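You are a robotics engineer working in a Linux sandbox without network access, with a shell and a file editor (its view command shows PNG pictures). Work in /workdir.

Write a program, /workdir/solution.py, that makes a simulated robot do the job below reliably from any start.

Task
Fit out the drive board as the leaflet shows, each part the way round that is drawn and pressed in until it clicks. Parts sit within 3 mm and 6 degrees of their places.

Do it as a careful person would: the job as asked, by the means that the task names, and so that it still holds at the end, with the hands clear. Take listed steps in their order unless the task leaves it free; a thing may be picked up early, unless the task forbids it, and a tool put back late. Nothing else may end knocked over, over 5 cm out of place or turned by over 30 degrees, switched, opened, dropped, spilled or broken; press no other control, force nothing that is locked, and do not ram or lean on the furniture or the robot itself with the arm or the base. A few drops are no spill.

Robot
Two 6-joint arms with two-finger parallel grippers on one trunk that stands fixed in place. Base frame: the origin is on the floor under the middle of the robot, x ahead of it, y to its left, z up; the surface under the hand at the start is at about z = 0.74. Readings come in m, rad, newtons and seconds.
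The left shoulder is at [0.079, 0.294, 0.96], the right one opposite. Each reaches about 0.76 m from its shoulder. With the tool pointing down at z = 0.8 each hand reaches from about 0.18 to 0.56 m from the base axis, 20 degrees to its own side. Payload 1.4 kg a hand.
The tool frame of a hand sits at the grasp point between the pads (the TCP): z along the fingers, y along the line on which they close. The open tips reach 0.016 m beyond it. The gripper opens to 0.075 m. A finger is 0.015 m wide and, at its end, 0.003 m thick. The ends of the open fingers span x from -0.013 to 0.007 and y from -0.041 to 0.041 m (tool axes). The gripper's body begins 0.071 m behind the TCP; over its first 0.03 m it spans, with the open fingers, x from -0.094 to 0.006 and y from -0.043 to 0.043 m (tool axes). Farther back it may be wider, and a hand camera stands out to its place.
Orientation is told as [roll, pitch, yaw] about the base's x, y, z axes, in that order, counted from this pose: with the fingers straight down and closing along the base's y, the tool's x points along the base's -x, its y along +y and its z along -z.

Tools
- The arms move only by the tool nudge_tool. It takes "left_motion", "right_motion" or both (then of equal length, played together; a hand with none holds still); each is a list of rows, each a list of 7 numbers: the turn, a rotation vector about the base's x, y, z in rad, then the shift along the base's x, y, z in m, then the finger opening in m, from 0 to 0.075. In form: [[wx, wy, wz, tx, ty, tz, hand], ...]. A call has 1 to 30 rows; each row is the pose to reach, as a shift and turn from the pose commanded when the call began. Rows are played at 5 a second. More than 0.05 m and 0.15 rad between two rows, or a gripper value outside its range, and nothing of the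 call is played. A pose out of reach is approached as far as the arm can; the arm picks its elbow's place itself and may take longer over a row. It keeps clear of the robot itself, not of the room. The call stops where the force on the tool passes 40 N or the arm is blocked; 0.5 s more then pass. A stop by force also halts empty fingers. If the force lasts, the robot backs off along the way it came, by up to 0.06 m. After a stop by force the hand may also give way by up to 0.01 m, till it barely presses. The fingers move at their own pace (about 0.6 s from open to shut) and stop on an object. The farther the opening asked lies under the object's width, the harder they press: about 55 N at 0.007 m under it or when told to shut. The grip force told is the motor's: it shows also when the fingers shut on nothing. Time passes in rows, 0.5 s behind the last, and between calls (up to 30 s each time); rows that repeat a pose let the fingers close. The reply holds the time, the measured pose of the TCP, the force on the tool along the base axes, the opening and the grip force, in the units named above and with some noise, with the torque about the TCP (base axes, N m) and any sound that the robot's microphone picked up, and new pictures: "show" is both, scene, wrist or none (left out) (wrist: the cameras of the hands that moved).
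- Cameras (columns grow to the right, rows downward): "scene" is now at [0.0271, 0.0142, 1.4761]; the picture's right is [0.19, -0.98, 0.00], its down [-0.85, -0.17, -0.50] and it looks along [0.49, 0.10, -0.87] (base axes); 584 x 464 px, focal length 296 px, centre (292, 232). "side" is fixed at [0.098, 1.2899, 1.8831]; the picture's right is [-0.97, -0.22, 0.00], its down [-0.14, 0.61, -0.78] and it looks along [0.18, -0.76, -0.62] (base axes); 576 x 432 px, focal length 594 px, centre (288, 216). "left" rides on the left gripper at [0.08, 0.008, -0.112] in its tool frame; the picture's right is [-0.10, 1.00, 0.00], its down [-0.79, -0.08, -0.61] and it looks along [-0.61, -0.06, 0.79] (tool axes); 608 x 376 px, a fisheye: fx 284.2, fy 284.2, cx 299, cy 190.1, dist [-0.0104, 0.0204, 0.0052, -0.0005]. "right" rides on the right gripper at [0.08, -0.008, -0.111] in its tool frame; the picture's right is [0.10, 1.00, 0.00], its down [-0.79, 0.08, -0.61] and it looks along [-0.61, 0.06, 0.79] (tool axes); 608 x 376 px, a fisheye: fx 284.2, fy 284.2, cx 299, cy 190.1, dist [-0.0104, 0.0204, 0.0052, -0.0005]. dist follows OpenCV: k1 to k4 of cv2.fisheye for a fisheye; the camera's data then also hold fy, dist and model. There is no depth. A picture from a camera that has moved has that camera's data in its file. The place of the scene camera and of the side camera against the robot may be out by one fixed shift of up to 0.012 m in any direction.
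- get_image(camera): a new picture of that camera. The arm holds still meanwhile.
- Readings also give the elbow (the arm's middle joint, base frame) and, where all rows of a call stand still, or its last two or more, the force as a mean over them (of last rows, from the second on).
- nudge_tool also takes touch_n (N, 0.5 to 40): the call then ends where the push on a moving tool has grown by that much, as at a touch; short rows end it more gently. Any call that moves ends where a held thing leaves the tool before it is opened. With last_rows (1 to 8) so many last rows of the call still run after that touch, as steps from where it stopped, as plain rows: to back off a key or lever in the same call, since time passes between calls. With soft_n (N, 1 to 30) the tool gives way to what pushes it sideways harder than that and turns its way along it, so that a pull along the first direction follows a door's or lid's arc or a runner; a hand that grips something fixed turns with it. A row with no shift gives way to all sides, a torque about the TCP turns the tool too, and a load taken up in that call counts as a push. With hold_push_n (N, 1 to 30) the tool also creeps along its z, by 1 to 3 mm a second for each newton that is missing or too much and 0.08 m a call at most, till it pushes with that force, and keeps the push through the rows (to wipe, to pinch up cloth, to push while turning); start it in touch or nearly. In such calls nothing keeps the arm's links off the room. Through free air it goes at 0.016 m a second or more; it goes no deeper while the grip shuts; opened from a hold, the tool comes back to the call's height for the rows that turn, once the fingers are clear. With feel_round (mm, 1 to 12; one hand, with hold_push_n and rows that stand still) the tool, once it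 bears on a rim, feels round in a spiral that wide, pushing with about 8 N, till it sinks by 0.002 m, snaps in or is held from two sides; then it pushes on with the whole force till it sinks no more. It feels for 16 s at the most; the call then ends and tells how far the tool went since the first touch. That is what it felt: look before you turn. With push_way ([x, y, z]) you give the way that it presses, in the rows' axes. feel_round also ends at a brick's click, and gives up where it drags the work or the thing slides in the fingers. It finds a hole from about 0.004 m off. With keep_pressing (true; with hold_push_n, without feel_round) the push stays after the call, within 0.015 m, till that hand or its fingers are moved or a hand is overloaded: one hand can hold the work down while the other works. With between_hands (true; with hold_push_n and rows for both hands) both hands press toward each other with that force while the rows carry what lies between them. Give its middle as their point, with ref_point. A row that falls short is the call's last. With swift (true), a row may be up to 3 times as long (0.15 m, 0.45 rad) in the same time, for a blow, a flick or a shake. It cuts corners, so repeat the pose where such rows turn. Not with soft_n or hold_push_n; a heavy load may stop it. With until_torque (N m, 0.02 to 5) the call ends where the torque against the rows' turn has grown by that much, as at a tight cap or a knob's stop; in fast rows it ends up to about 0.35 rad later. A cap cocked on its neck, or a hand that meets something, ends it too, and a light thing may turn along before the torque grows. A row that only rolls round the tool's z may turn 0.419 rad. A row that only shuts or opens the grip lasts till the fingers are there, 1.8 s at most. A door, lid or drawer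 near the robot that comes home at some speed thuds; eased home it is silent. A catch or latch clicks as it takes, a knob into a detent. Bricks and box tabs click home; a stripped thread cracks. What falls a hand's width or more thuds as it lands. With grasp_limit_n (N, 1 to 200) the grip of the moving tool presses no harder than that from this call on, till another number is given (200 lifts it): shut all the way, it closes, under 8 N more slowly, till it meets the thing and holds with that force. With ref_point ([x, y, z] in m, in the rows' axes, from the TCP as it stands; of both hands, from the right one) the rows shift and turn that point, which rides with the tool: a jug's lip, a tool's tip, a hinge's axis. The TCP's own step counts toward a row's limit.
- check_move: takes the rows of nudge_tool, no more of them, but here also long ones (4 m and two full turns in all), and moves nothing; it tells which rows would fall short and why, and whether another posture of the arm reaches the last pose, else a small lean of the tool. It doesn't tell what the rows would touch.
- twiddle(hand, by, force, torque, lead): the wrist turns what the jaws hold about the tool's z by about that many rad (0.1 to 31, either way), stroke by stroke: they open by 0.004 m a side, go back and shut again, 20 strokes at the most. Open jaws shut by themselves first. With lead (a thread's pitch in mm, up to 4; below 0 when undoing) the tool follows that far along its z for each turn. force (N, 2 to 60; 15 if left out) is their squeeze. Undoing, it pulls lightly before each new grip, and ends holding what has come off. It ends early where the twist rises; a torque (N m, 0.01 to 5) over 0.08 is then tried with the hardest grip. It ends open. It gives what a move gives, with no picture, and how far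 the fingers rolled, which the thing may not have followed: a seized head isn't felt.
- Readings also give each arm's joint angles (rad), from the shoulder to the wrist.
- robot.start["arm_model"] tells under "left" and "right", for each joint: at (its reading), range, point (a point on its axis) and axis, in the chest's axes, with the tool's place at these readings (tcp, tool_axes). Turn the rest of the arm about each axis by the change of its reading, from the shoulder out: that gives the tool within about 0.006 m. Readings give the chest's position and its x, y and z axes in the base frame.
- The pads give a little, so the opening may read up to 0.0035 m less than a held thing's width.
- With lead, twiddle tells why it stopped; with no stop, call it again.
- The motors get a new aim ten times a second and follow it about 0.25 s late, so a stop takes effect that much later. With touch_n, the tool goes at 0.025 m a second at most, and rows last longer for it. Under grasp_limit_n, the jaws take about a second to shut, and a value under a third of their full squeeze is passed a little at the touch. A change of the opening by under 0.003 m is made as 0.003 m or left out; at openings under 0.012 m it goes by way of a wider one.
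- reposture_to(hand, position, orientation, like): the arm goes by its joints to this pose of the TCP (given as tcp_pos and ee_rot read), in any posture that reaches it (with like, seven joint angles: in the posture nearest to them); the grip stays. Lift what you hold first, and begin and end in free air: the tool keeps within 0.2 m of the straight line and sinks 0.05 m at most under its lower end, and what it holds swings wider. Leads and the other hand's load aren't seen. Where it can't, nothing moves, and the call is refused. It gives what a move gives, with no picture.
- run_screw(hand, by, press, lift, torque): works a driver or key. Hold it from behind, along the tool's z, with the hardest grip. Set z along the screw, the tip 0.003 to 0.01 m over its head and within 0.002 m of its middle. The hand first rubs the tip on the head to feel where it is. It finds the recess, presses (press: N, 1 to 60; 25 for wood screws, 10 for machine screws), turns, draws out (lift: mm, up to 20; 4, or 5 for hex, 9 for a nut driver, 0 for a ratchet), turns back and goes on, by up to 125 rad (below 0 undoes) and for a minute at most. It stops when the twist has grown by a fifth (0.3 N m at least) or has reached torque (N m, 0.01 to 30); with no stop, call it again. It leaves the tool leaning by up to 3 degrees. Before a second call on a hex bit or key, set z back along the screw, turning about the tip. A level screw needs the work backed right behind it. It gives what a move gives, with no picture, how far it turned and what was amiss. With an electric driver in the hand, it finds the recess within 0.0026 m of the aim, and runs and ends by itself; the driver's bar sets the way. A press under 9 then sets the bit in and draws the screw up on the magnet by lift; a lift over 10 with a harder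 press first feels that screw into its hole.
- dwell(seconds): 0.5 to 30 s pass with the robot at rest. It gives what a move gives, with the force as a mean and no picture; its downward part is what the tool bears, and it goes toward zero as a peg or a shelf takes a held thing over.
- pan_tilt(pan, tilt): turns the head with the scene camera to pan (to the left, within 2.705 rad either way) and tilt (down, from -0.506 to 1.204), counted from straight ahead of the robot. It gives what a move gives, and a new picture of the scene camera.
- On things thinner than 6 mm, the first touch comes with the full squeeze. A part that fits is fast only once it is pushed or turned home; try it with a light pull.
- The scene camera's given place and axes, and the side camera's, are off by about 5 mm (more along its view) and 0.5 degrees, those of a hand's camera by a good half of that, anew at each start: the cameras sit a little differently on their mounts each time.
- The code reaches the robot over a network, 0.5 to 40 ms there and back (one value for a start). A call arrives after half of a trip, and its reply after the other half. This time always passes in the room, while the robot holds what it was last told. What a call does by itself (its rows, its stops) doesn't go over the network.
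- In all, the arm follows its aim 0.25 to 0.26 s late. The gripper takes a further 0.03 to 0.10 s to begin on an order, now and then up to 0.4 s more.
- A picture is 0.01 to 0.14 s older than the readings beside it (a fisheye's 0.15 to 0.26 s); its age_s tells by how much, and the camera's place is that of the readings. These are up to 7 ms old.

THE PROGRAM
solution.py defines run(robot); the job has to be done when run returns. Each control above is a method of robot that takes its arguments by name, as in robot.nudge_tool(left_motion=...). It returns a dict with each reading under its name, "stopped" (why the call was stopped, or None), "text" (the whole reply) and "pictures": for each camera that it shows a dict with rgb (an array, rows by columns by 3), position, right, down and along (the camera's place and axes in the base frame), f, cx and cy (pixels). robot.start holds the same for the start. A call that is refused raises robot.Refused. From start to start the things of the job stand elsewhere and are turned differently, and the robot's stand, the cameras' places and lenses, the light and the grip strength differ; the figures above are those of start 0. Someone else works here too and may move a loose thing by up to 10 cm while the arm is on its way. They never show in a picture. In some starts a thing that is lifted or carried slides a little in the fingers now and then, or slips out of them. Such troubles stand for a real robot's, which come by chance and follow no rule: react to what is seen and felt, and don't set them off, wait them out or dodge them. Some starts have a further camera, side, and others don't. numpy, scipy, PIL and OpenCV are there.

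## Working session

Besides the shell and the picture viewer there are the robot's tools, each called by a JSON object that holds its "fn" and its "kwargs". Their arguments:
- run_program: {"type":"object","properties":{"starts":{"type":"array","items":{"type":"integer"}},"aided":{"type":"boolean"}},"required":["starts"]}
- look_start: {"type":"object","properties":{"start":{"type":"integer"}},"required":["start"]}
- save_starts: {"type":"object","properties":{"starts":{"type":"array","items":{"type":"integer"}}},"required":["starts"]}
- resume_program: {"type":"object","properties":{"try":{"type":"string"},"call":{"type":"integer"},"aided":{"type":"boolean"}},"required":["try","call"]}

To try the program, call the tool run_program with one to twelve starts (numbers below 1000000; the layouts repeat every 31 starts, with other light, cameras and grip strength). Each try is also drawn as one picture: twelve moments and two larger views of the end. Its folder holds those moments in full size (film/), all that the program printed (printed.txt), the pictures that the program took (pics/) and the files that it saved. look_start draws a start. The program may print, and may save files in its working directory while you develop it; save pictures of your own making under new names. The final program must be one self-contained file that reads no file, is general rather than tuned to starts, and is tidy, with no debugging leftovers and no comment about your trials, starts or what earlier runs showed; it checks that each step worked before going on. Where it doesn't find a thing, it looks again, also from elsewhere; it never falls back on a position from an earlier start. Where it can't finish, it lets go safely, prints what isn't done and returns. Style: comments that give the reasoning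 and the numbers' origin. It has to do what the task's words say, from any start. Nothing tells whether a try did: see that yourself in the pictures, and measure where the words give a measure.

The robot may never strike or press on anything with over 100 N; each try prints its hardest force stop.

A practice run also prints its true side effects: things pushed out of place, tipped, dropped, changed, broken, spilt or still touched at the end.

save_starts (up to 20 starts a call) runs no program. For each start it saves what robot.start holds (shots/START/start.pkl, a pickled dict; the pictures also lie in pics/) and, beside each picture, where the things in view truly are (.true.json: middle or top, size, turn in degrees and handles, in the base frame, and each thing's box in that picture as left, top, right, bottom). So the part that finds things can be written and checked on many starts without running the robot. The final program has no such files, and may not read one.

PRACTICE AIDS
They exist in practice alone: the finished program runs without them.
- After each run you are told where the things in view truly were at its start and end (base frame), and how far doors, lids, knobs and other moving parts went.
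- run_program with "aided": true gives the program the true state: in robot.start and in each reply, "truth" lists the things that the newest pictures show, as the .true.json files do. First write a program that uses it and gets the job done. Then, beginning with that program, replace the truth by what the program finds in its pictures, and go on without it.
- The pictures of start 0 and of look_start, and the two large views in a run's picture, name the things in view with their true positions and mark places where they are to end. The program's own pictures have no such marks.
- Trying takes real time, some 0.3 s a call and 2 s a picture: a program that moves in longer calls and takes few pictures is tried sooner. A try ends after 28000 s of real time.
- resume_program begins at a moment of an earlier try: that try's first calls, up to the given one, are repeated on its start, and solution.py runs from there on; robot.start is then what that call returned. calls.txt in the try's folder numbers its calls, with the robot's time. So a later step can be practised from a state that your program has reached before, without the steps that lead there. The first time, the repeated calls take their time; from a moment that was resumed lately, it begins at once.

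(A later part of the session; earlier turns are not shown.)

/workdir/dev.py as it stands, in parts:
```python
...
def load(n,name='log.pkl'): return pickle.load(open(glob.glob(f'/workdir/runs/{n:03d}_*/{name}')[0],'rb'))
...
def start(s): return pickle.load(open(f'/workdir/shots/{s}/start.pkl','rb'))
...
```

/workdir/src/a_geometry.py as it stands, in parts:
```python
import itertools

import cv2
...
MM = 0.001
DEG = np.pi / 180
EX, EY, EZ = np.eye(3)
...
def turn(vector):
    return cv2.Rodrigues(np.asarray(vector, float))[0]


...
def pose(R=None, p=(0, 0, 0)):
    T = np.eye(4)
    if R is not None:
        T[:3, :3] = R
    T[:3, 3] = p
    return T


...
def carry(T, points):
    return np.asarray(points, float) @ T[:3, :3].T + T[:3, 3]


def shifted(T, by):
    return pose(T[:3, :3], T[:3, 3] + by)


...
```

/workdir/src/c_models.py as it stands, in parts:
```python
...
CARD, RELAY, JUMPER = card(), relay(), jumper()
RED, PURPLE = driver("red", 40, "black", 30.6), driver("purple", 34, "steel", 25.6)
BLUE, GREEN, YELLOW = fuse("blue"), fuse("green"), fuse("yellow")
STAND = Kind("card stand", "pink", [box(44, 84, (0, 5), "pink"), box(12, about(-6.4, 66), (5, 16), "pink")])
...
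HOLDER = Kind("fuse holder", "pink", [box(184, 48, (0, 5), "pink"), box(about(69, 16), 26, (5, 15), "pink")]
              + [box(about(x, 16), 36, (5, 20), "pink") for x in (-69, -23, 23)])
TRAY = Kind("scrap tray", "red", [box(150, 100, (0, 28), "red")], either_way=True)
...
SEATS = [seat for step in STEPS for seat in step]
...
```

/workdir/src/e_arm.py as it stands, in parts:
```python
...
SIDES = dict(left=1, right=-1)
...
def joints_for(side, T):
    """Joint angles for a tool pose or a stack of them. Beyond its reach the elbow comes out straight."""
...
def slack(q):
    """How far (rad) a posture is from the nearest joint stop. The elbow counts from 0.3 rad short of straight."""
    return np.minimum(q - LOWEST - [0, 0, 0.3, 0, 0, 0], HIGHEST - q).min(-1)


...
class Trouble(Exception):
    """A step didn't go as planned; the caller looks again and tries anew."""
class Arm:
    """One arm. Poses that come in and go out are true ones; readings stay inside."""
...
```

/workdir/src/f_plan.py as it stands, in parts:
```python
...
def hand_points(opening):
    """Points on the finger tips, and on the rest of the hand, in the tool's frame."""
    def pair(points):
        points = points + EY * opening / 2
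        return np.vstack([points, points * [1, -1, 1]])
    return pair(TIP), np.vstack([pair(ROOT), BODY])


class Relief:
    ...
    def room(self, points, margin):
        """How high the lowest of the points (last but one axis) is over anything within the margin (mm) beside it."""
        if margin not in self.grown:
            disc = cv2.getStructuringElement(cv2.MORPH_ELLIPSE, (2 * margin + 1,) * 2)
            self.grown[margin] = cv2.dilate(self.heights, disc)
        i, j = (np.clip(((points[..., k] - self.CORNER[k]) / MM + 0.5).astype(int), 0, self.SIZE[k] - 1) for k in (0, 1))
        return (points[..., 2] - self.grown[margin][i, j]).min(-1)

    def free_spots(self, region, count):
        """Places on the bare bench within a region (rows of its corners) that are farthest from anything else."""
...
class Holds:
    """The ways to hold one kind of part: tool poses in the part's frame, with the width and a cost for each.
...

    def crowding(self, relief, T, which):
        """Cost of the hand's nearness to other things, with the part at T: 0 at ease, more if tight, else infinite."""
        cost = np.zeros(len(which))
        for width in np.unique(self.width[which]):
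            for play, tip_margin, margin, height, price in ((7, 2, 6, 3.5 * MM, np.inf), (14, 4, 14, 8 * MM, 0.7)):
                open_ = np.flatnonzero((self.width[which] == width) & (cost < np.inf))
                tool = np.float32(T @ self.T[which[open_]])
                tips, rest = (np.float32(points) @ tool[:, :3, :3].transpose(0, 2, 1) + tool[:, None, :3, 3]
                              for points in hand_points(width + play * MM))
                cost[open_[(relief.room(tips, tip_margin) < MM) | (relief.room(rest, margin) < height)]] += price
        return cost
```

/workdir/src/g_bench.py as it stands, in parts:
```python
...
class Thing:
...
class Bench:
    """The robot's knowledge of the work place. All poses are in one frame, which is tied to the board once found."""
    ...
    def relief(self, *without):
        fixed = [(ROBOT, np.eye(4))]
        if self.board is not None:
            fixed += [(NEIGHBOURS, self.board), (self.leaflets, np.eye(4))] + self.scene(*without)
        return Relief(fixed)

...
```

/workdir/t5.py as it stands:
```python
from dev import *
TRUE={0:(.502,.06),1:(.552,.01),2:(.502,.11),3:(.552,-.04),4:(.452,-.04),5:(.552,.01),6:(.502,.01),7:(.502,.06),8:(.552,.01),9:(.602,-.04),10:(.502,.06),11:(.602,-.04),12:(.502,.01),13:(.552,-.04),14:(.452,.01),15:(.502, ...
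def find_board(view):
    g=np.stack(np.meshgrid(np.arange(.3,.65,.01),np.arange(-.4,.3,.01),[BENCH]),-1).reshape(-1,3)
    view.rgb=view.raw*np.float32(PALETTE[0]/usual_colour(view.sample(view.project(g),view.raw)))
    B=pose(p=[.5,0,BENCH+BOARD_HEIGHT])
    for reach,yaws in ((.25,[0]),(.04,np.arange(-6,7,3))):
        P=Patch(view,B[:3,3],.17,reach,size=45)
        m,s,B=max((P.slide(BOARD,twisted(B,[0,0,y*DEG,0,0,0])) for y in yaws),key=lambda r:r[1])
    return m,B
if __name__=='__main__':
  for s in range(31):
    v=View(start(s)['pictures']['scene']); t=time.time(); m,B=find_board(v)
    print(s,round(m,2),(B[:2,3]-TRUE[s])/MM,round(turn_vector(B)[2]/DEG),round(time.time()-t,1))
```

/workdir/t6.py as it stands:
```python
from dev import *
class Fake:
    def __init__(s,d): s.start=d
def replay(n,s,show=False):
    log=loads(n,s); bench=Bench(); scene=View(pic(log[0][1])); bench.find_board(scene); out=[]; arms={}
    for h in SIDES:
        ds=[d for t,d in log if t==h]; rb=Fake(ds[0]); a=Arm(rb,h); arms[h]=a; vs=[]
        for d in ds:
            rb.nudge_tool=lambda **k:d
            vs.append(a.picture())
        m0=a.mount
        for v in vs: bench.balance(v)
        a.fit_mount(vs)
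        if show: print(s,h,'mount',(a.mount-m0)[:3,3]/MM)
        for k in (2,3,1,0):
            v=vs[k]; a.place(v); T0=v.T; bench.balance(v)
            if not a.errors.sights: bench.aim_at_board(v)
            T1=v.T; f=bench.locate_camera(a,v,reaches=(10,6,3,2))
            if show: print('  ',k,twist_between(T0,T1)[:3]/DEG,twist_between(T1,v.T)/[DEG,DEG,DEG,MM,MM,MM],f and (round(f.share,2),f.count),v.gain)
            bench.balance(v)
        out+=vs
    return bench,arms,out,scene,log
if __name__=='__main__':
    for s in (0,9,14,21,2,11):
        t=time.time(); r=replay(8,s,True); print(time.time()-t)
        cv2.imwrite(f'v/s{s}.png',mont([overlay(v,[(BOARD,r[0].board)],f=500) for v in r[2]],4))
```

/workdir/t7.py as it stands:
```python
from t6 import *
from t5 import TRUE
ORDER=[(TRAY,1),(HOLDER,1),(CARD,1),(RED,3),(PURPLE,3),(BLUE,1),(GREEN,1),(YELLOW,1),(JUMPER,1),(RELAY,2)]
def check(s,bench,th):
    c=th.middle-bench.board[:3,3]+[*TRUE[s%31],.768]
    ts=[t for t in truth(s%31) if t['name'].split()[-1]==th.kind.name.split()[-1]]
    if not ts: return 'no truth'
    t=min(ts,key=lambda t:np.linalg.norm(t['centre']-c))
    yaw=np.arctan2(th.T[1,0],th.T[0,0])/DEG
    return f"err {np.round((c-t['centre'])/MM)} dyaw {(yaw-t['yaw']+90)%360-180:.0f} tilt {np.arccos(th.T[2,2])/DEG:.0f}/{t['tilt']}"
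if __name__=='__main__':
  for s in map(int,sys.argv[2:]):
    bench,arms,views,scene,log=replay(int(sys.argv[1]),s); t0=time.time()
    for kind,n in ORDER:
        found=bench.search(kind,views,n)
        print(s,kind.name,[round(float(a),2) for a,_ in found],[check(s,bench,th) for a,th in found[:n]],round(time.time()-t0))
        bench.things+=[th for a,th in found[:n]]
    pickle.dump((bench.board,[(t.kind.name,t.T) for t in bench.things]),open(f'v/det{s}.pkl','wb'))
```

```bash
cd /workdir && python3 - <<'EOF'
s=open('src/f_plan.py').read()
a=s.index('    def crowding')
s=s[:a].rstrip('\n')+'''


@functools.cache
def holds_of(kind):
    return Holds(kind)


# ---------------------------------------------------------------- choosing arm, hold and regrasps

HOVER = 0.04  # the hand comes straight down, and goes straight up, over this height
REGRASP = 2.5  # the cost of setting a part down once, against 1 for a tight or far-stretched grasp


def pose_costs(arm, relief, tools, widths):
    """The cost of each tool pose: 0 at ease, more near a joint's stop or other things, infinite where it can't be."""
    read = tools.copy()
    read[:, :3, 3] -= arm.errors.values[24:27]
    ease = slack(joints_for(arm.side, read) - arm.errors.values[:6])
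    read[:, 2, 3] += 0.6 * HOVER
    ease = np.minimum(ease, slack(joints_for(arm.side, read) - arm.errors.values[:6]))
    cost = np.where(ease > 0.02, 1.5 * np.exp(-np.maximum(ease, 0) / 0.1), np.inf)
    for width in np.unique(widths):
        for play, tip_margin, margin, height, price in ((7, 2, 6, 3.5 * MM, np.inf), (14, 4, 14, 8 * MM, 0.7)):
            which = np.flatnonzero((widths == width) & (cost < np.inf))
            T = np.float32(tools[which])
            tips, rest = (np.float32(points) @ T[:, :3, :3].transpose(0, 2, 1) + T[:, None, :3, 3]
                          for points in hand_points(width + play * MM))
            cost[which[(relief.room(tips, tip_margin) < MM) | (relief.room(rest, margin) < height)]] += price
    return cost


class Plan:
    """The cheapest ways to bring a part to its seat, straight or by setting it down on the bench and taking it anew.

    A part that lies on its side is taken with the hand leaning about 30 degrees one way and put in with it leaning
    about 60 degrees the other way. That works from one direction only, so most parts are first turned on the bench.
    """

    def __init__(self, arms, kind, seat_pose, relief, spots):
        self.arms, self.kind, self.relief, self.holds = arms, kind, relief, holds_of(kind)
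        self.goals = [seat_pose @ pose(turn(EZ * a)) for a in (0, np.pi)[:1 + kind.either_way]]
        self.spots, self.stages = spots, None
        self.to_go = np.array([self.seat_costs(arm, self.holds.T, self.holds.width).min(0) for arm in arms]) + self.holds.cost

    def seat_costs(self, arm, holds, widths):
        """A leaning hand pushes less straight and sees the socket at a flatter angle."""
        return np.array([pose_costs(arm, self.relief, goal @ holds, widths) + 1.5 * (1 + holds[:, 2, 2])
                         for goal in self.goals])

    def add_stages(self):
        """Resting poses on free spots, each with the cost of going on from it, by three rounds of value iteration."""
        stages, costs = [], []
        for number, (rest, tip) in enumerate(self.kind.rests):
            usable = np.flatnonzero(self.holds.clears_bench[:, number])
            if tip < 20 * DEG or not len(usable):
                continue
            rest = shifted(rest, -carry(rest, self.kind.middle) * [1, 1, 0])
            poses = np.array([pose(turn(EZ * a), spot) @ rest for spot in self.spots for a in np.arange(0, 360, 20) * DEG])
            tools = (poses[:, None] @ self.holds.T[usable]).reshape(-1, 4, 4)
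            cost = np.full((len(poses), len(self.arms), len(self.holds.T)), np.inf)
            for k, arm in enumerate(self.arms):
                widths = np.tile(self.holds.width[usable], len(poses))
                cost[:, k, usable] = pose_costs(arm, self.relief, tools, widths).reshape(len(poses), -1) + 0.1 / tip
            stages.append(poses)
            costs.append(cost)
        self.stages, costs = np.concatenate(stages), np.concatenate(costs)
        for _ in range(3):
            self.onward = (costs + self.to_go).min((1, 2)) + REGRASP
            self.to_go = np.minimum(self.to_go, (costs + self.onward[:, None, None]).min(0) + self.holds.cost)

    def pick(self, T, dislike=0):
        """The best arm and hold for the part at pose T, and the cost of all that follows."""
        here = np.array([pose_costs(arm, self.relief, T @ self.holds.T, self.holds.width) for arm in self.arms]) + dislike
        if self.stages is None and self.spots and (here + self.to_go).min() > REGRASP + 1:
            self.add_stages()
        k, hold = np.unravel_index((here + self.to_go).argmin(), here.shape)
        return (here + self.to_go).min(), self.arms[k], hold

    def destination(self, arm, hold, width, may_seat=True):
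        """Where to take a part that is truly held like this: its pose there, and whether that is the seat."""
        seating = self.seat_costs(arm, hold[None], np.array([width]))[:, 0] + (0 if may_seat else np.inf)
        if seating.min() < REGRASP + 1.5:
            return self.goals[seating.argmin()], True
        if self.stages is None:
            self.add_stages()
        # If the part has slid so that the fingers would touch down first, it is let go from a little higher.
        for drop in (0, 0.003, 0.008, 0.02):
            tools = self.stages @ hold
            tools[:, 2, 3] += drop + MM
            costs = pose_costs(arm, self.relief, tools, np.full(len(tools), width)) + np.minimum(self.onward, 30)
            if costs.min() < np.inf:
                break
        if seating.min() < costs.min():
            return self.goals[seating.argmin()], True
        if costs.min() == np.inf:
            raise Trouble("there is no place to set the part down")
        return shifted(self.stages[costs.argmin()], EZ * drop), False


'''
open('src/f_plan.py','w').write(s)
s=open('src/a_geometry.py').read()
s=s.replace("import itertools\n","import functools\nimport itertools\n")
open('src/a_geometry.py','w').write(s)
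EOF
cat > t9.py <<'EOF'
from t7 import *
KINDS={k.name:k for k in (TRAY,HOLDER,CARD,RED,PURPLE,BLUE,GREEN,YELLOW,JUMPER,RELAY,STAND)}
STAGE=np.array([(-.215,-.3,0),(.0,-.3,0),(.0,.27,0),(-.215,.27,0)])
def desc(T,hold):
    t=T@hold; return f"lean {np.arccos(-t[2,2])/DEG*np.sign(-t[2,0]):.0f} head {np.arctan2(-t[0,1],t[1,1])/DEG:.0f}"
for s in map(int,sys.argv[1:]):
    B,th=pickle.load(open(f'v/det{s}.pkl','rb')); bench=Bench(); bench.board=B; bench.things=[Thing(KINDS[n],T) for n,T in th]
    card=[t for t in bench.things if t.kind is CARD][0]; bench.things.append(Thing(STAND,card.T@pose(p=-EZ*.008)))
    arms=[Arm(Fake(start(s)),h) for h in SIDES]
    for seat in SEATS:
        t0=time.time(); c=[t for t in bench.things if t.kind is seat.kind and t.seat is None][0]; txt=''
        R=bench.relief(c); P=Plan(arms,seat.kind,B@seat.T,R,R.free_spots(carry(B,STAGE),5)); T=c.T
        for k in range(4):
            cost,arm,h=P.pick(T)
            if cost==np.inf: txt+=' NONE'; break
            H=P.holds.T[h]; D,fin=P.destination(arm,H,P.holds.width[h])
            txt+=f' | {cost:.1f} {arm.name} w{P.holds.width[h]*1000:.0f} c{P.holds.cost[h]:.1f} {desc(T,H)} > {desc(D,H)}'; T=D
            if fin: break
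        print(s,seat.kind.name,txt,round(time.time()-t0))
        c.T=B@seat.T; c.seat=seat
EOF
(python3 t9.py 0 2 > v/o1.txt &  python3 t9.py 9 > v/o2.txt; wait); cat v/o1.txt v/o2.txt
```

```text
0 processor card  | 1.5 right w44 c1.0 lean 46 head -27 > lean 45 head -0 8
0 red driver  | 0.5 left w20 c0.3 lean -15 head -89 > lean -15 head 90 7
0 red driver  | 0.4 left w20 c0.3 lean -11 head -89 > lean -10 head 90 0
0 red driver  | 0.4 left w20 c0.3 lean 20 head -82 > lean 20 head -90 0
0 purple driver  | 0.6 left w20 c0.4 lean 20 head 69 > lean 20 head -90 4
0 purple driver  | 0.7 left w20 c0.4 lean 25 head 64 > lean 25 head -90 0
0 purple driver  | 0.6 right w20 c0.4 lean 25 head 6 > lean 25 head 90 0
0 blue fuse  | 4.9 left w30 c0.6 lean -18 head -23 > lean -18 head -110 | 1.5 left w30 c1.1 lean 48 head 70 > lean -40 head 90 3
0 green fuse  | 4.8 left w30 c0.5 lean -3 head -56 > lean -3 head 90 | 1.5 left w30 c1.1 lean 48 head -90 > lean -40 head 90 3
0 yellow fuse  NONE 3
0 relay  | 4.2 right w28 c0.3 lean 5 head 112 > lean 5 head 70 | 1.1 left w28 c0.5 lean -35 head -110 > lean 55 head -90 6
0 relay  | 1.1 right w28 c0.3 lean -30 head 113 > lean 60 head 90 0
0 loop jumper  NONE 3
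2 processor card  | 0.8 left w12 c0.3 lean 45 head -92 > lean 45 head -90 0
2 red driver  | 0.4 left w20 c0.3 lean 15 head -60 > lean 15 head -90 0
2 red driver  | 0.3 left w20 c0.3 lean 5 head -97 > lean 5 head -90 0
2 red driver  | 1.1 left w20 c0.3 lean -15 head 0 > lean -15 head -90 0
2 purple driver  | 0.4 left w20 c0.3 lean 10 head 57 > lean 10 head -90 0
2 purple driver  | 0.7 right w20 c0.4 lean 30 head 115 > lean 30 head -0 0
2 purple driver  | 0.6 left w20 c0.4 lean 25 head 14 > lean 25 head -90 0
2 blue fuse  | 6.2 left w30 c1.5 lean 7 head -115 > lean 7 head 90 | 1.6 left w30 c0.8 lean -28 head 90 > lean 60 head -90 1
2 green fuse  | 2.8 left w30 c0.8 lean -28 head -81 > lean 60 head -90 0
2 yellow fuse  NONE 1
2 relay  NONE 2
2 relay  | 2.5 right w28 c0.4 lean -21 head -5 > lean 70 head 90 0
2 loop jumper  | 4.4 left w22 c0.4 lean 0 head 10 > lean 0 head -50 | 1.2 right w22 c0.5 lean -30 head -50 > lean 60 head 90 1
9 processor card  | 1.9 right w44 c1.0 lean 47 head -11 > lean 45 head -0 8
9 red driver  | 0.8 right w20 c0.3 lean 45 head 61 > lean 45 head -0 5
9 red driver  | 1.4 left w20 c0.3 lean 40 head -24 > lean 40 head -0 0
9 red driver  | 1.3 left w20 c0.3 lean 35 head -105 > lean 35 head -0 0
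9 purple driver  | 1.6 right w20 c0.4 lean 45 head -6 > lean 45 head -0 4
9 purple driver  | 3.7 left w20 c0.3 lean 5 head 31 > lean 5 head -100 | 0.7 right w20 c0.4 lean 35 head 80 > lean 35 head -0 2
9 purple driver  | 0.6 right w20 c0.4 lean 30 head 80 > lean 30 head -0 0
9 blue fuse  | 5.3 left w30 c0.7 lean 12 head -78 > lean 12 head -150 | 1.8 left w30 c1.1 lean 48 head 30 > lean -40 head 90 3
9 green fuse  NONE 3
9 yellow fuse  NONE 3
9 relay  | 1.4 right w28 c0.9 lean -40 head 124 > lean 50 head 90 3
9 relay  NONE 2
9 loop jumper  | 4.5 left w22 c0.4 lean 10 head 20 > lean 10 head -70 | 1.2 right w22 c0.5 lean -30 head -70 > lean 60 head 90 2
```

```bash
cd /workdir && ls && wc -l src/*.py && cat src/a_geometry.py src/b_shapes.py
```

```text
board.pkl
board2.pkl
build.sh
dev.py
ex1.py
ex2.py
ex3.py
ex4.py
fitboard.py
fitfing.py
fitparts.py
kin0.py
lg.py
mont.py
pics
runs
sfm.pkl
sfm.py
shots
solution.py
src
start0
sweep.py
t1.py
t2.py
t3.py
t4.py
t5.py
t6.py
t7.py
t8.py
t9.py
truths.py
v
   63 src/a_geometry.py
   83 src/b_shapes.py
  152 src/c_models.py
  245 src/d_vision.py
  205 src/e_arm.py
  225 src/f_plan.py
  188 src/g_bench.py
   62 src/h_job.py
 1223 total
import functools
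import itertools

import cv2
import numpy as np
from scipy.optimize import least_squares
from scipy.spatial import ConvexHull
from scipy.spatial.transform import Rotation

MM = 0.001
DEG = np.pi / 180
EX, EY, EZ = np.eye(3)

# ---------------------------------------------------------------- geometry


def turn(vector):
    return cv2.Rodrigues(np.asarray(vector, float))[0]


def turn_vector(R):
    return Rotation.from_matrix(R[:3, :3]).as_rotvec()


def pose(R=None, p=(0, 0, 0)):
    T = np.eye(4)
    if R is not None:
        T[:3, :3] = R
    T[:3, 3] = p
    return T


def inverse(T):
    return pose(T[:3, :3].T, -T[:3, :3].T @ T[:3, 3])


def carry(T, points):
    return np.asarray(points, float) @ T[:3, :3].T + T[:3, 3]


def shifted(T, by):
    return pose(T[:3, :3], T[:3, 3] + by)


def twisted(T, twist):
    """T turned by twist[:3] about its own origin and shifted by twist[3:], both in the outer frame."""
    return pose(turn(twist[:3]) @ T[:3, :3], T[:3, 3] + twist[3:])


def twist_between(A, B):
    return np.r_[turn_vector(B[:3, :3] @ A[:3, :3].T), B[:3, 3] - A[:3, 3]]


def gap(A, B):
    """Distance (m) and angle (rad) between two poses."""
    twist = twist_between(A, B)
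    return np.linalg.norm(twist[3:]), np.linalg.norm(twist[:3])


def unit(v):
    return v / (np.linalg.norm(v, axis=-1, keepdims=True) + 1e-12)


# ---------------------------------------------------------------- shapes made of convex solids

# Typical colours (RGB) of each material on upright faces and on top, in pictures that are balanced on the bench mat.
COLOURS = dict(
    mat=((90, 110, 100), (132, 157, 144)), pcb=((31, 60, 42), (52, 106, 72)), black=((16, 18, 16), (31, 31, 31)),
    grey=((22, 25, 22), (62, 63, 62)), steel=((86, 92, 87), (155, 158, 152)), white=((88, 92, 80), (200, 197, 190)),
    red=((88, 35, 31), (144, 55, 53)), purple=((41, 30, 60), (81, 60, 116)), yellow=((98, 82, 24), (220, 195, 50)),
    green=((30, 75, 41), (64, 165, 90)), blue=((27, 50, 86), (72, 120, 200)), orange=((90, 46, 22), (219, 112, 57)),
    gold=((82, 68, 28), (145, 120, 47)), navy=((29, 38, 56), (43, 55, 82)), pink=((94, 57, 59), (185, 131, 140)),
    socket=((18, 55, 25), (70, 140, 88)), finger=((44, 45, 44), (52, 53, 52)), wire=((60, 25, 22), (108, 55, 46)))
MATERIALS = list(COLOURS)
# A face is a material on an upright side (even numbers) or on top (odd ones).
PALETTE = np.array(list(COLOURS.values()), float).reshape(-1, 3)
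MAT_SHADE, MAT_FACE, PCB_FACE = 0, 1, 3


class Solid:
    """The convex hull of some points (mm), with its face planes and its sharp edges (m)."""

    def __init__(self, points, material, edges=True):
        self.points = np.asarray(points, float) * MM
        self.material = MATERIALS.index(material)
        equations = ConvexHull(self.points).equations
        self.planes = equations[np.unique(equations.round(5) + 0.0, axis=0, return_index=True)[1]]
        self.centre = self.points.mean(0)
        self.radius = np.linalg.norm(self.points - self.centre, axis=1).max()
        on = np.abs(self.points @ self.planes[:, :3].T + self.planes[:, 3]) < 1e-7
        pairs = itertools.combinations(range(len(self.points)), 2)
        self.edges = [(i, j) for i, j in pairs if edges and (on[i] & on[j]).sum() >= 2]


def box(xs, ys, zs, material, edges=True):
    """A box from its ranges in mm; a single number stands for that width about zero."""
    spans = [(-s / 2, s / 2) if np.isscalar(s) else s for s in (xs, ys, zs)]
    return Solid(list(itertools.product(*spans)), material, edges)


def about(middle, width):
    return middle - width / 2, middle + width / 2


class Shape:
    """A rigid set of solids, with points spread along their edges for fitting to pictures."""

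    def __init__(self, solids, spacing=1.5):
        self.solids = solids
        self.corners = np.vstack([s.points for s in solids])
        self.centres = np.array([s.centre for s in solids])
        self.radii = np.array([s.radius for s in solids])
        rows = [np.zeros((0, 7))]
        for k, s in enumerate(solids):
            for i, j in s.edges:
                a, b = s.points[i], s.points[j]
                n = int(min(np.linalg.norm(b - a) / (spacing * MM), 60))
                f = (np.arange(n)[:, None] + 1) / (n + 1)
                rows.append(np.c_[a + f * (b - a), np.tile(unit(b - a), (n, 1)), np.full(n, k)])
        rows = np.vstack(rows)
        self.edge_points, self.edge_ways, self.edge_solid = rows[:, :3], rows[:, 3:6], rows[:, 6].astype(int)


def cast(scene, origin, rays):
    """First hits of unit rays on a list of (shape, pose): depth, thing, solid, material and face normal."""
    n = len(rays)
    depth, normal = np.full(n, np.inf), np.zeros((n, 3))
    thing, solid, material = np.full((3, n), -1)
    for number, (shape, T) in enumerate(scene):
        o, d = (origin - T[:3, 3]) @ T[:3, :3], rays @ T[:3, :3]
        to = shape.centres - o
        reach = np.sqrt(np.maximum((to ** 2).sum(1) - shape.radii ** 2, 0))
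        near = to @ d.T >= np.where(reach > 0, reach, -np.inf)[:, None]
        for k in np.flatnonzero(near.any(1)):
            s, idx = shape.solids[k], np.flatnonzero(near[k])
            rate = s.planes[:, :3] @ d[idx].T + 1e-15
            t = -(s.planes[:, :3] @ o + s.planes[:, 3])[:, None] / rate
            enter = np.where(rate < 0, t, -np.inf)
            first = enter.max(0)
            hit = (first < np.where(rate > 0, t, np.inf).min(0)) & (first > 0) & (first < depth[idx])
            idx = idx[hit]
            depth[idx], thing[idx], solid[idx], material[idx] = first[hit], number, k, s.material
            normal[idx] = s.planes[enter[:, hit].argmax(0), :3] @ T[:3, :3].T
    return depth, thing, solid, material, normal
```

```bash
cd /workdir && cat src/c_models.py
```

```text
# ---------------------------------------------------------------- the things of the job
# All sizes are in mm and were measured on close pictures. The board's frame has its origin in the middle of the
# circuit board's top, x to the back, y to the left. A part's frame lies under its pins, turned as the leaflet draws it.

BENCH = 0.74
BOARD_HEIGHT = 28 * MM


def finger_solids(side, rings):
    """A finger with its pad in the plane y = 0, from rings of (z, thickness, front x, back x) in the tool's frame."""
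    corners = [[(x, side * y, z) for x in (front, back) for y in (0, thick)] for z, thick, front, back in rings]
    return [Solid(a + b, "finger") for a, b in zip(corners, corners[1:])]


# The fingers as the hand's own camera sees their outline.
SEEN_RINGS = [(16, 1.8, 6.5, -6.9), (-12, 6.8, 6.5, -27.3), (-50, 22.7, 6.5, -49.9)]
SEEN_FINGERS = {side: Shape(finger_solids(side, SEEN_RINGS)
                            + [box((-94, 6.5), sorted((0, 25 * side)), (-100, -50.01), "finger", edges=False)])
                for side in (1, -1)}
SEEN_PALM = Shape([box((-94, 6.5), 86, (-100, -62), "finger", edges=False)])


def seen_hand(T, opening):
    return [(SEEN_FINGERS[side], T @ pose(p=EY * side * opening / 2)) for side in (1, -1)] + [(SEEN_PALM, T)]


def both_fingers(opening):
    return Shape([Solid(s.points / MM + EY * side * opening / 2 / MM, "finger", bool(s.edges))
                  for side in (1, -1) for s in SEEN_FINGERS[side].solids] + SEEN_PALM.solids)


def resting_poses(shape, weight_centre):
    """The poses in which a shape lies still on a level top, with the angle (rad) that it takes to tip each over."""
    hull, rests = ConvexHull(shape.corners), []
    for plane in hull.equations[np.unique(hull.equations.round(4) + 0.0, axis=0, return_index=True)[1]]:
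        R = Rotation.align_vectors([-EZ], [plane[:3]])[0].as_matrix()
        points = (shape.corners - weight_centre) @ R.T
        height = -points[:, 2].min()
        foot = points[points[:, 2] < 1e-6 - height, :2]
        tip = np.arctan2(-ConvexHull(foot, qhull_options="QJ").equations[:, 2].max(), height)
        if tip > 7 * DEG:
            rests.append((pose(R, EZ * height - R @ weight_centre), tip))
    return rests


class Kind:
    """A kind of thing: its shape, the colour that gives it away, and how it may be held.

    A grip is a block of the part with the axis (0: x, 1: y) along which the jaws close on it.
    """

    def __init__(self, name, colour, solids, weight_centre=None, grips=(), either_way=False):
        self.name, self.colour, self.shape = name, colour, Shape(solids, 1.0 if grips else 2.0)
        self.grips, self.either_way = grips, either_way
        self.middle = (self.shape.corners.min(0) + self.shape.corners.max(0)) / 2
        self.radius = np.linalg.norm(self.shape.corners - self.middle, axis=1).max()
        self.rests = resting_poses(self.shape, np.array(weight_centre) * MM) if grips else [(np.eye(4), 1.0)]
        # A part that is the same either way round looks alike on opposite sides.
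        self.distinct_rests = [(T, tip) for T, tip in self.rests if not either_way or T[2, :2].sum() > -0.1]
        self.raised = 0


def driver(colour, length, sink_material, height):
    sink, plate = box(20, 20, (10.6, height), sink_material), box(length, 30, (9, 10.6), colour)
    pins = length / 2 - 6
    solids = [sink, plate, box(about(length / 2 - 3.5, 4.3), 22.4, (10.6, 10.65), "white"),
              box(about(pins, 4.9), 24, (0, 9), "black"), box(about(-pins, 4.9), 16, (0, 9), "black")]
    return Kind(colour + " driver", colour, solids, (0, 0, height / 2), [(sink, 0), (sink, 1), (plate, 1)])


def fuse(colour):
    solids = [box(29, 8.8, (12, 30.3), colour), box(30, 10, (30.3, 34), colour)]
    solids += [box(about(x, 7.5), 1, (0, 12), "steel") for x in (-8.15, 8.15)]
    body = box(30, 10, (12, 34), colour)
    return Kind(colour + " fuse", colour, solids, (0, 0, 22), [(body, 0), (body, 1)], True)


def relay():
    body = box(28, 28, (11, 36), "grey")
    solids = [body, box(22.7, 7, (36, 36.05), "steel")]
    solids += [box(about(x, 6.1), about(y, 0.8), (0, 11), "gold") for x in (-8.2, 8.2) for y in (-8.6, 8.6)]
    return Kind("relay", "grey", solids, (0, 0, 22), [(body, 0), (body, 1)], True)


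def jumper():
    body = box(22, 14, (9.4, 26.2), "orange")
    solids = [body, box(16.2, 8, (0, 9.4), "orange"), box(14, 3, (26.2, 34), "wire", edges=False)]
    return Kind("loop jumper", "orange", solids, (0, 0, 16), [(body, 0), (body, 1)], True)


def card():
    cover = box((-8, -0.8), 44, (24, 54), "steel")
    solids = [cover, box(1.6, 80, (8, 56), "navy"), box((0.8, 3.8), 44, (24, 54), "black"),
              box(1.6, about(-6, 57), (0, 8), "gold")]
    return Kind("processor card", "navy", solids, (-2, 0, 35), [(cover, 1), (box((-8, 3.8), 44, (24, 54), "steel"), 0)])


CARD, RELAY, JUMPER = card(), relay(), jumper()
RED, PURPLE = driver("red", 40, "black", 30.6), driver("purple", 34, "steel", 25.6)
BLUE, GREEN, YELLOW = fuse("blue"), fuse("green"), fuse("yellow")

STAND = Kind("card stand", "pink", [box(44, 84, (0, 5), "pink"), box(12, about(-6.4, 66), (5, 16), "pink")])
CARD.distinct_rests.append((pose(p=EZ * 8 * MM), 0))
HOLDER = Kind("fuse holder", "pink", [box(184, 48, (0, 5), "pink"), box(about(69, 16), 26, (5, 15), "pink")]
              + [box(about(x, 16), 36, (5, 20), "pink") for x in (-69, -23, 23)])
TRAY = Kind("scrap tray", "red", [box(150, 100, (0, 28), "red")], either_way=True)


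class Seat:
    """A place on the board: the kind that goes there, its pose when home, and how deep the socket is."""

    def __init__(self, name, kind, x, y, z, mouth):
        self.name, self.kind, self.T, self.depth = name, kind, pose(p=np.array([x, y, z]) * MM), (mouth - z) * MM


# The leaflet's steps 2 to 7. Within a step, the places farthest from the side that the hand comes from are first.
STEPS = [
    [Seat("CPU", CARD, 74.1, 0, 1.5, 9.5)],
    [Seat(f"axis {3 - k}", RED, 18, 20 + 40 * k, 0, 5.3) for k in range(3)],
    [Seat(f"axis {4 + k}", PURPLE, 18, -20 - 40 * k, 0, 5.3) for k in range(3)],
    [Seat("fuse", kind, -55, y, 1.7, 13.7) for kind, y in ((BLUE, 48), (GREEN, 76), (YELLOW, 104))],
    [Seat("brake", RELAY, -55, -2, 1.65, 12.65), Seat("power", RELAY, -55, -50, 1.65, 12.65)],
    [Seat("stop loop", JUMPER, -55, -100, 0.3, 9.7)],
]
SEATS = [seat for step in STEPS for seat in step]


def board_shape():
    solids = [box(184, 250, (-1.6, 0), "pcb"), box(191.4, 257.4, (-28, -2.7), "steel"),
              box(about(74.1, 9.1), about(-6.07, 62.1), (0, 9.5), "white"),
              box(about(77, 12), (-117, -73), (0, 15), "black", edges=False)]
    for x, side in itertools.product((-70, 70), (1, -1)):
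        solids += [box(about(x, 22), about(138 * side, 20), (-28, -25), "steel", edges=False),
                   box(about(x, 10), about(140 * side, 10), (-25, -19), "steel", edges=False)]
    for seat in SEATS:
        x, y = seat.T[:2, 3] / MM
        if seat.kind in (RED, PURPLE):
            pins = 14 if seat.kind is RED else 11
            solids += [box(about(x + a, 9.3), about(y, w), (0, 5.3), "black") for a, w in ((pins, 28.35), (-pins, 20.35))]
        elif seat.kind is RELAY:
            solids += [box(about(x, 31.8), about(y, 31.8), (0, 12.65), "grey")]
        elif seat.kind is JUMPER:
            solids += [box(about(x, 20.8), about(y, 13), (0, 9.7), "socket"), box(about(x, 17), about(y, 9), (1, 9.75), "black")]
        elif seat.kind is not CARD:
            solids += [box(about(x, 33.7), about(y, 12.85), (0, 13.7), "grey"),
                       box(about(-81, 10.2), about(y, 20.4), (-1, 0.05), seat.kind.colour)]
    return Shape(solids, 2.0)


BOARD = board_shape()
```

```bash
cd /workdir && cat src/d_vision.py
```

```text
# ---------------------------------------------------------------- pictures and fitting


def tone(rgb):
    """Log colour as (lightness, red-green, blue-green). Lightness counts less, since shade changes it."""
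    c = np.log(np.maximum(rgb, 0) + 14.0)
    return np.stack([0.2 * c.sum(-1), c[..., 0] - c[..., 1], c[..., 2] - c[..., 1]], -1)


class View:
    """One picture with its lens and the camera's pose in the world."""

    def __init__(self, picture, T=None, gain=(1, 1, 1)):
        self.raw = np.asarray(picture["rgb"], np.float32)
        self.gain, self.rgb = np.array(gain), self.raw * np.float32(gain)
        self.f = np.array([picture["f"], picture.get("fy", picture["f"])])
        self.c = np.array([picture["cx"], picture["cy"]]) - 0.5
        self.k = picture.get("dist")
        self.told = pose(np.c_[picture["right"], picture["down"], picture["along"]], picture["position"])
        self.told[:3, :3] = Rotation.from_matrix(self.told[:3, :3]).as_matrix()
        self.T = self.told if T is None else T
        self.hand = []  # the gripper's own shapes, in the camera's frame
        self.backdrop = (None,)

    def bend(self, angle):
        a, k = angle ** 2, self.k
        return angle * (1 + a * (k[0] + a * (k[1] + a * (k[2] + a * k[3]))))

    def pixels(self, points):
        """Pixels of points that are given in the camera's frame."""
        if self.k is None:
            return self.c + self.f * points[..., :2] / np.maximum(points[..., 2:], 1e-6)
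        r = np.hypot(points[..., :1], points[..., 1:2]) + 1e-12
        return self.c + self.f * points[..., :2] / r * self.bend(np.arctan2(r, points[..., 2:]))

    def project(self, points):
        return self.pixels((np.asarray(points, float) - self.T[:3, 3]) @ self.T[:3, :3])

    def rays(self, uv):
        xy = (np.reshape(uv, (-1, 2)) - self.c) / self.f
        if self.k is None:
            return unit(np.c_[xy, np.ones(len(xy))]) @ self.T[:3, :3].T
        r = np.linalg.norm(xy, axis=1, keepdims=True) + 1e-12
        table = np.linspace(0, 1.5, 600)
        angle = np.interp(r, self.bend(table), table)
        return np.c_[xy / r * np.sin(angle), np.cos(angle)] @ self.T[:3, :3].T

    def on_plane(self, uv, z):
        d = self.rays(uv)
        return self.T[:3, 3] + d * ((z - self.T[2, 3]) / np.minimum(d[:, 2:], -1e-3))

    def shows(self, uv, margin=3):
        """Whether pixels lie in the picture and, for a fisheye, in its lit circle (1.03 focal lengths)."""
        size = np.array(self.rgb.shape[1::-1])
        inside = ((uv > margin) & (uv < size - 1 - margin)).all(-1)
        return inside if self.k is None else inside & (np.linalg.norm(uv - self.c, axis=-1) < 1.03 * self.f[0] - margin)

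    def sample(self, uv, image=None):
        flat = np.float32(uv).reshape(-1, 2)
        count = len(flat)
        flat = np.vstack([flat, np.zeros((256 - count % 256, 2), np.float32)]).reshape(-1, 256, 2)
        out = cv2.remap(self.rgb if image is None else image, flat, None, cv2.INTER_CUBIC)
        return out.reshape(flat.shape[0] * 256, -1)[:count].reshape(*np.shape(uv)[:-1], -1)

    def with_hand(self, scene):
        return list(scene) + [(shape, self.T @ T) for shape, T in self.hand]


def painted(material, normal):
    """Expected colour of faces, between that of a side and that of a top."""
    up = np.clip(normal[..., 2:], 0, 1)
    return PALETTE[2 * material] * (1 - up) + PALETTE[2 * material + 1] * up


class Edges:
    """Where a shape's visible edges may lie in a picture: a few candidates on the normal of each edge point."""

    def __init__(self, view, shape, T, others, reach):
        self.view = view
        points, ways = carry(T, shape.edge_points), shape.edge_ways @ T[:3, :3].T
        uv = view.project(points)
        along = view.project(points + 0.2 * MM * ways) - uv
        keep = np.flatnonzero(view.shows(uv, 4) & (np.linalg.norm(along, axis=1) > 0.03))
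        uv, across = uv[keep], unit(along[keep])[:, ::-1] * [1, -1]
        # Rays to both sides tell what an edge parts. Edges with another within 1.6 px blur into it and are left out.
        probes = uv[:, None] + across[:, None] * np.array([-1.6, -0.15, 0.15, 1.6])[:, None]
        hits = cast(view.with_hand([(shape, T)] + list(others)), view.T[:3, 3], view.rays(probes))
        depth, thing, solid, material, normal = (h.reshape(len(keep), 4, *h.shape[1:]) for h in hits)
        alike = (material[:, 1:] == material[:, :-1]) & (np.abs(np.diff(normal, axis=1)).sum(-1) < 0.3)
        distance = np.linalg.norm(points[keep] - view.T[:3, 3], axis=1)[:, None]
        own = (thing == 0) & (solid == shape.edge_solid[keep, None]) & (np.abs(depth - distance) < 0.012 * distance)
        hidden = (depth[:, 1:3] < 0.988 * distance).any(1)
        good = alike[:, 0] & alike[:, 2] & ~alike[:, 1] & own[:, 1:3].any(1) & ~hidden
        self.index = keep[good]
        self.points, self.uv, self.across = shape.edge_points[self.index], uv[good], across[good]
        material, normal = material[good, 1:3], normal[good, 1:3]
        self.crease = material[:, 0] == material[:, 1]
        self.offset, self.worth = self.search(material, tone(painted(material, normal)), reach)

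    def search(self, material, expected, reach, most=3):
        if not len(self.uv):
            return np.zeros((2, 0, most))
        s = np.arange(-reach - 2, reach + 2.1, 0.5)
        line = self.uv[:, None] + self.across[:, None] * s[:, None]
        side = self.across[:, None, ::-1] * [0.8, -0.8]
        profile = self.view.sample(np.stack([line - side, line, line + side])).mean(0)
        step = np.linalg.norm(profile[:, 5:-3] - profile[:, 3:-5], axis=-1)
        low = np.linalg.norm(profile[:, 4:-4] - profile[:, 2:-6], axis=-1)
        high = np.linalg.norm(profile[:, 6:-2] - profile[:, 4:-4], axis=-1)
        peak = (step >= low) & (step > high)
        offset = s[4:-4] + 0.25 * (low - high) / np.minimum(low + high - 2 * step, -1e-6) * peak
        # An edge counts by its contrast and by how much more each side looks like its own face than the other side does.
        sides = tone(np.stack([profile[:, 1:-7], profile[:, 7:-1]]))
        miss = np.linalg.norm(sides[:, None] - expected.transpose(1, 0, 2)[None, :, :, None], axis=-1)
        known = (material >= 0).T[:, :, None]
        better = (known[0] * (miss[1, 0] - miss[0, 0]) + known[1] * (miss[0, 1] - miss[1, 1])) / known.sum(0)
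        worst = np.maximum(known[0] * miss[0, 0], known[1] * miss[1, 1])
        order = np.where(self.crease[:, None], 0.4, 1 / (1 + np.exp(-np.clip(better / 0.05, -20, 20))))
        worth = peak * step ** 2 / (step ** 2 + 14 ** 2) * order / (1 + (worst / 0.6) ** 4)
        best = np.argsort(-worth / (1 + (offset / (reach + 1)) ** 2), axis=1)[:, :most]
        return np.take_along_axis(offset, best, 1), np.take_along_axis(worth, best, 1)

    def travel(self, T):
        """How far (px) the edge points have moved along their normals with the shape at pose T."""
        return ((self.view.project(carry(T, self.points)) - self.uv) * self.across).sum(1)

    def match(self, T, spread):
        """For each edge point the way (px) to its likeliest candidate, and that candidate's weight."""
        miss = self.offset - self.travel(T)[:, None]
        weight = self.worth / (1 + (miss / spread) ** 2) ** 2
        best = weight.argmax(1)[:, None]
        return np.take_along_axis(miss, best, 1)[:, 0], np.take_along_axis(weight, best, 1)[:, 0]


class Fit:
    """A fitted pose, the share of visible edge points that found their edge, their number, and the pose's information."""

    def __init__(self, T, share, count, information):
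        self.T, self.share, self.count, self.information = T, share, count, information


def stiffness(turns, shifts, R=np.eye(3)):
    """Information matrix of a pose that is known to these deviations (degrees, mm) along the axes of R."""
    frame = np.kron(np.eye(2), R[:3, :3])
    deviation = np.r_[np.broadcast_to(turns, 3) * DEG, np.broadcast_to(shifts, 3) * MM]
    return frame @ np.diag(deviation ** -2.0) @ frame.T


def fit_edges(views, shape, T, prior, others=(), reaches=(6, 3), anchor=None):
    """Move a shape till its edges lie on those in the pictures; the prior holds it toward the anchor."""
    anchor = T if anchor is None else anchor
    for reach in reaches:
        found = [Edges(view, shape, T, others, reach) for view in views]
        slopes = [np.stack([e.travel(twisted(T, 1e-4 * d)) for d in np.eye(6)], 1) / 1e-4 for e in found]
        J = np.vstack(slopes)
        for spread in np.geomspace(reach, 0.7, 8):
            miss, weight = np.hstack([e.match(T, spread) for e in found])
            # Neighbouring points share their errors, so each is taken as good to about a pixel only.
            information = J.T @ (J * weight[:, None])
            step = np.linalg.solve(information + prior, J.T @ (weight * miss) + prior @ twist_between(T, anchor))
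            T = twisted(T, step)
    weight = np.hstack([e.match(T, 1.0)[1] for e in found])
    sharp = ~np.hstack([e.crease for e in found])
    return Fit(T, weight[sharp].sum() / max(sharp.sum(), 8), int(sharp.sum()), information)


def usual_colour(colours):
    """The commonest colour among samples, by a mean shift from their median."""
    tones = tone(colours)
    middle = np.median(tones, 0)
    for width in (0.25, 0.18, 0.12, 0.09, 0.07, 0.07):
        weight = np.exp(-0.5 * (((tones - middle) / [2, 1, 1] / width) ** 2).sum(1)) + 1e-12
        middle = weight @ tones / weight.sum()
    return weight @ colours / weight.sum()


def tone_scales():
    """For each face, the matrix that turns a miss in tone into deviations.

    Gloss and the camera's saturation change a colour's strength by a quarter, its hue much less. Dark faces are noisy,
    and steel may be anything from dull to glaring. The mat is the colour that pictures are balanced on.
    """
    scales = []
    for face, (colour, (_, a, b)) in enumerate(zip(PALETTE, tone(PALETTE))):
        strength, noise = np.hypot(a, b), 2.5 / (colour.mean() + 14)
        light = 0.2 if MATERIALS[face // 2] in ("steel", "gold", "black", "finger") or face % 2 == 0 else 0.16
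        spread = (light, 0.06, 0.04) if face <= MAT_FACE else (light, 0.035 + noise + 0.27 * strength, 0.035 + noise + 0.08 * strength)
        c, s = unit(np.array([a + 1e-6, b]))
        scales.append(np.array([[1, 0, 0], [0, c, s], [0, -s, c]]) / np.array(spread)[:, None])
    return np.float32(scales)


FACE_TONES, FACE_SCALES = np.float32(tone(PALETTE)), tone_scales()


def likeness(tones, face):
    miss = np.einsum("...ij,...j->...i", FACE_SCALES[face], tones - FACE_TONES[face])
    return np.exp(-0.5 * (miss ** 2).sum(-1))


def faces_of(hits):
    return np.where(hits[3] >= 0, 2 * hits[3] + (hits[4][:, 2] > 0.5), -1)


class Patch:
    """A square piece of a picture round a point, for laying drawings of a shape over it at every shift up to a reach."""

    def __init__(self, view, point, radius, reach, others=(), size=22):
        self.view, self.point = view, point
        distance = np.linalg.norm(point - view.T[:3, 3])
        per_metre = view.f[0] / distance * (1.15 if view.k is not None else 1.35)
        self.stride = max(1.0, radius * per_metre / size)
        inner, self.play = (int(r * per_metre / self.stride) + 1 for r in (radius, reach))
        steps = np.arange(-inner - self.play, inner + self.play + 1) * self.stride
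        self.centre = view.project(point)
        uv = self.centre + np.stack(np.meshgrid(steps, steps), -1)
        self.tones = tone(view.sample(uv, cv2.GaussianBlur(view.rgb, (0, 0), 0.3 * self.stride)))
        self.rays = view.rays(uv[self.play:-self.play, self.play:-self.play])
        self.side = 2 * inner + 1
        hits = cast(view.with_hand(others), view.T[:3, 3], view.rays(uv))
        behind = faces_of(hits).reshape(uv.shape[:2])
        self.open = view.shows(uv, 1) & (hits[0].reshape(uv.shape[:2]) > distance - 0.3 * radius)
        # What the pixel would be without the thing: the mat, lit or in shade, or whatever else is known to be there.
        self.without = np.maximum.reduce([likeness(self.tones, f) for f in
                                          (MAT_FACE, MAT_SHADE, np.where(behind < 0, MAT_FACE, behind))])
        self.evidence = {}

    def best(self, shape, T):
        """The best shift for a shape at a pose: the evidence for it there (log odds times pixels), and its pixel."""
        faces = faces_of(cast([(shape, T)], self.view.T[:3, 3], self.rays)).reshape(self.side, self.side)
        total = np.zeros((2 * self.play + 1,) * 2, np.float32)
        for face in np.unique(faces[faces >= 0]):
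            if face not in self.evidence:
                odds = (likeness(self.tones, face) + 0.04) / (self.without + 0.1)
                self.evidence[face] = np.float32(np.log(odds) * self.open)
            total += cv2.matchTemplate(self.evidence[face], np.float32(faces == face), cv2.TM_CCORR)
        _, score, _, at = cv2.minMaxLoc(total)
        return score / max((faces >= 0).sum(), 1), score * self.stride ** 2, self.centre + (np.array(at) - self.play) * self.stride

    def slide(self, shape, T):
        """As best, but with the pose slid level to where it fits."""
        mean, score, pixel = self.best(shape, T)
        return mean, score, shifted(T, self.view.on_plane(pixel, self.point[2])[0] - self.point)
```

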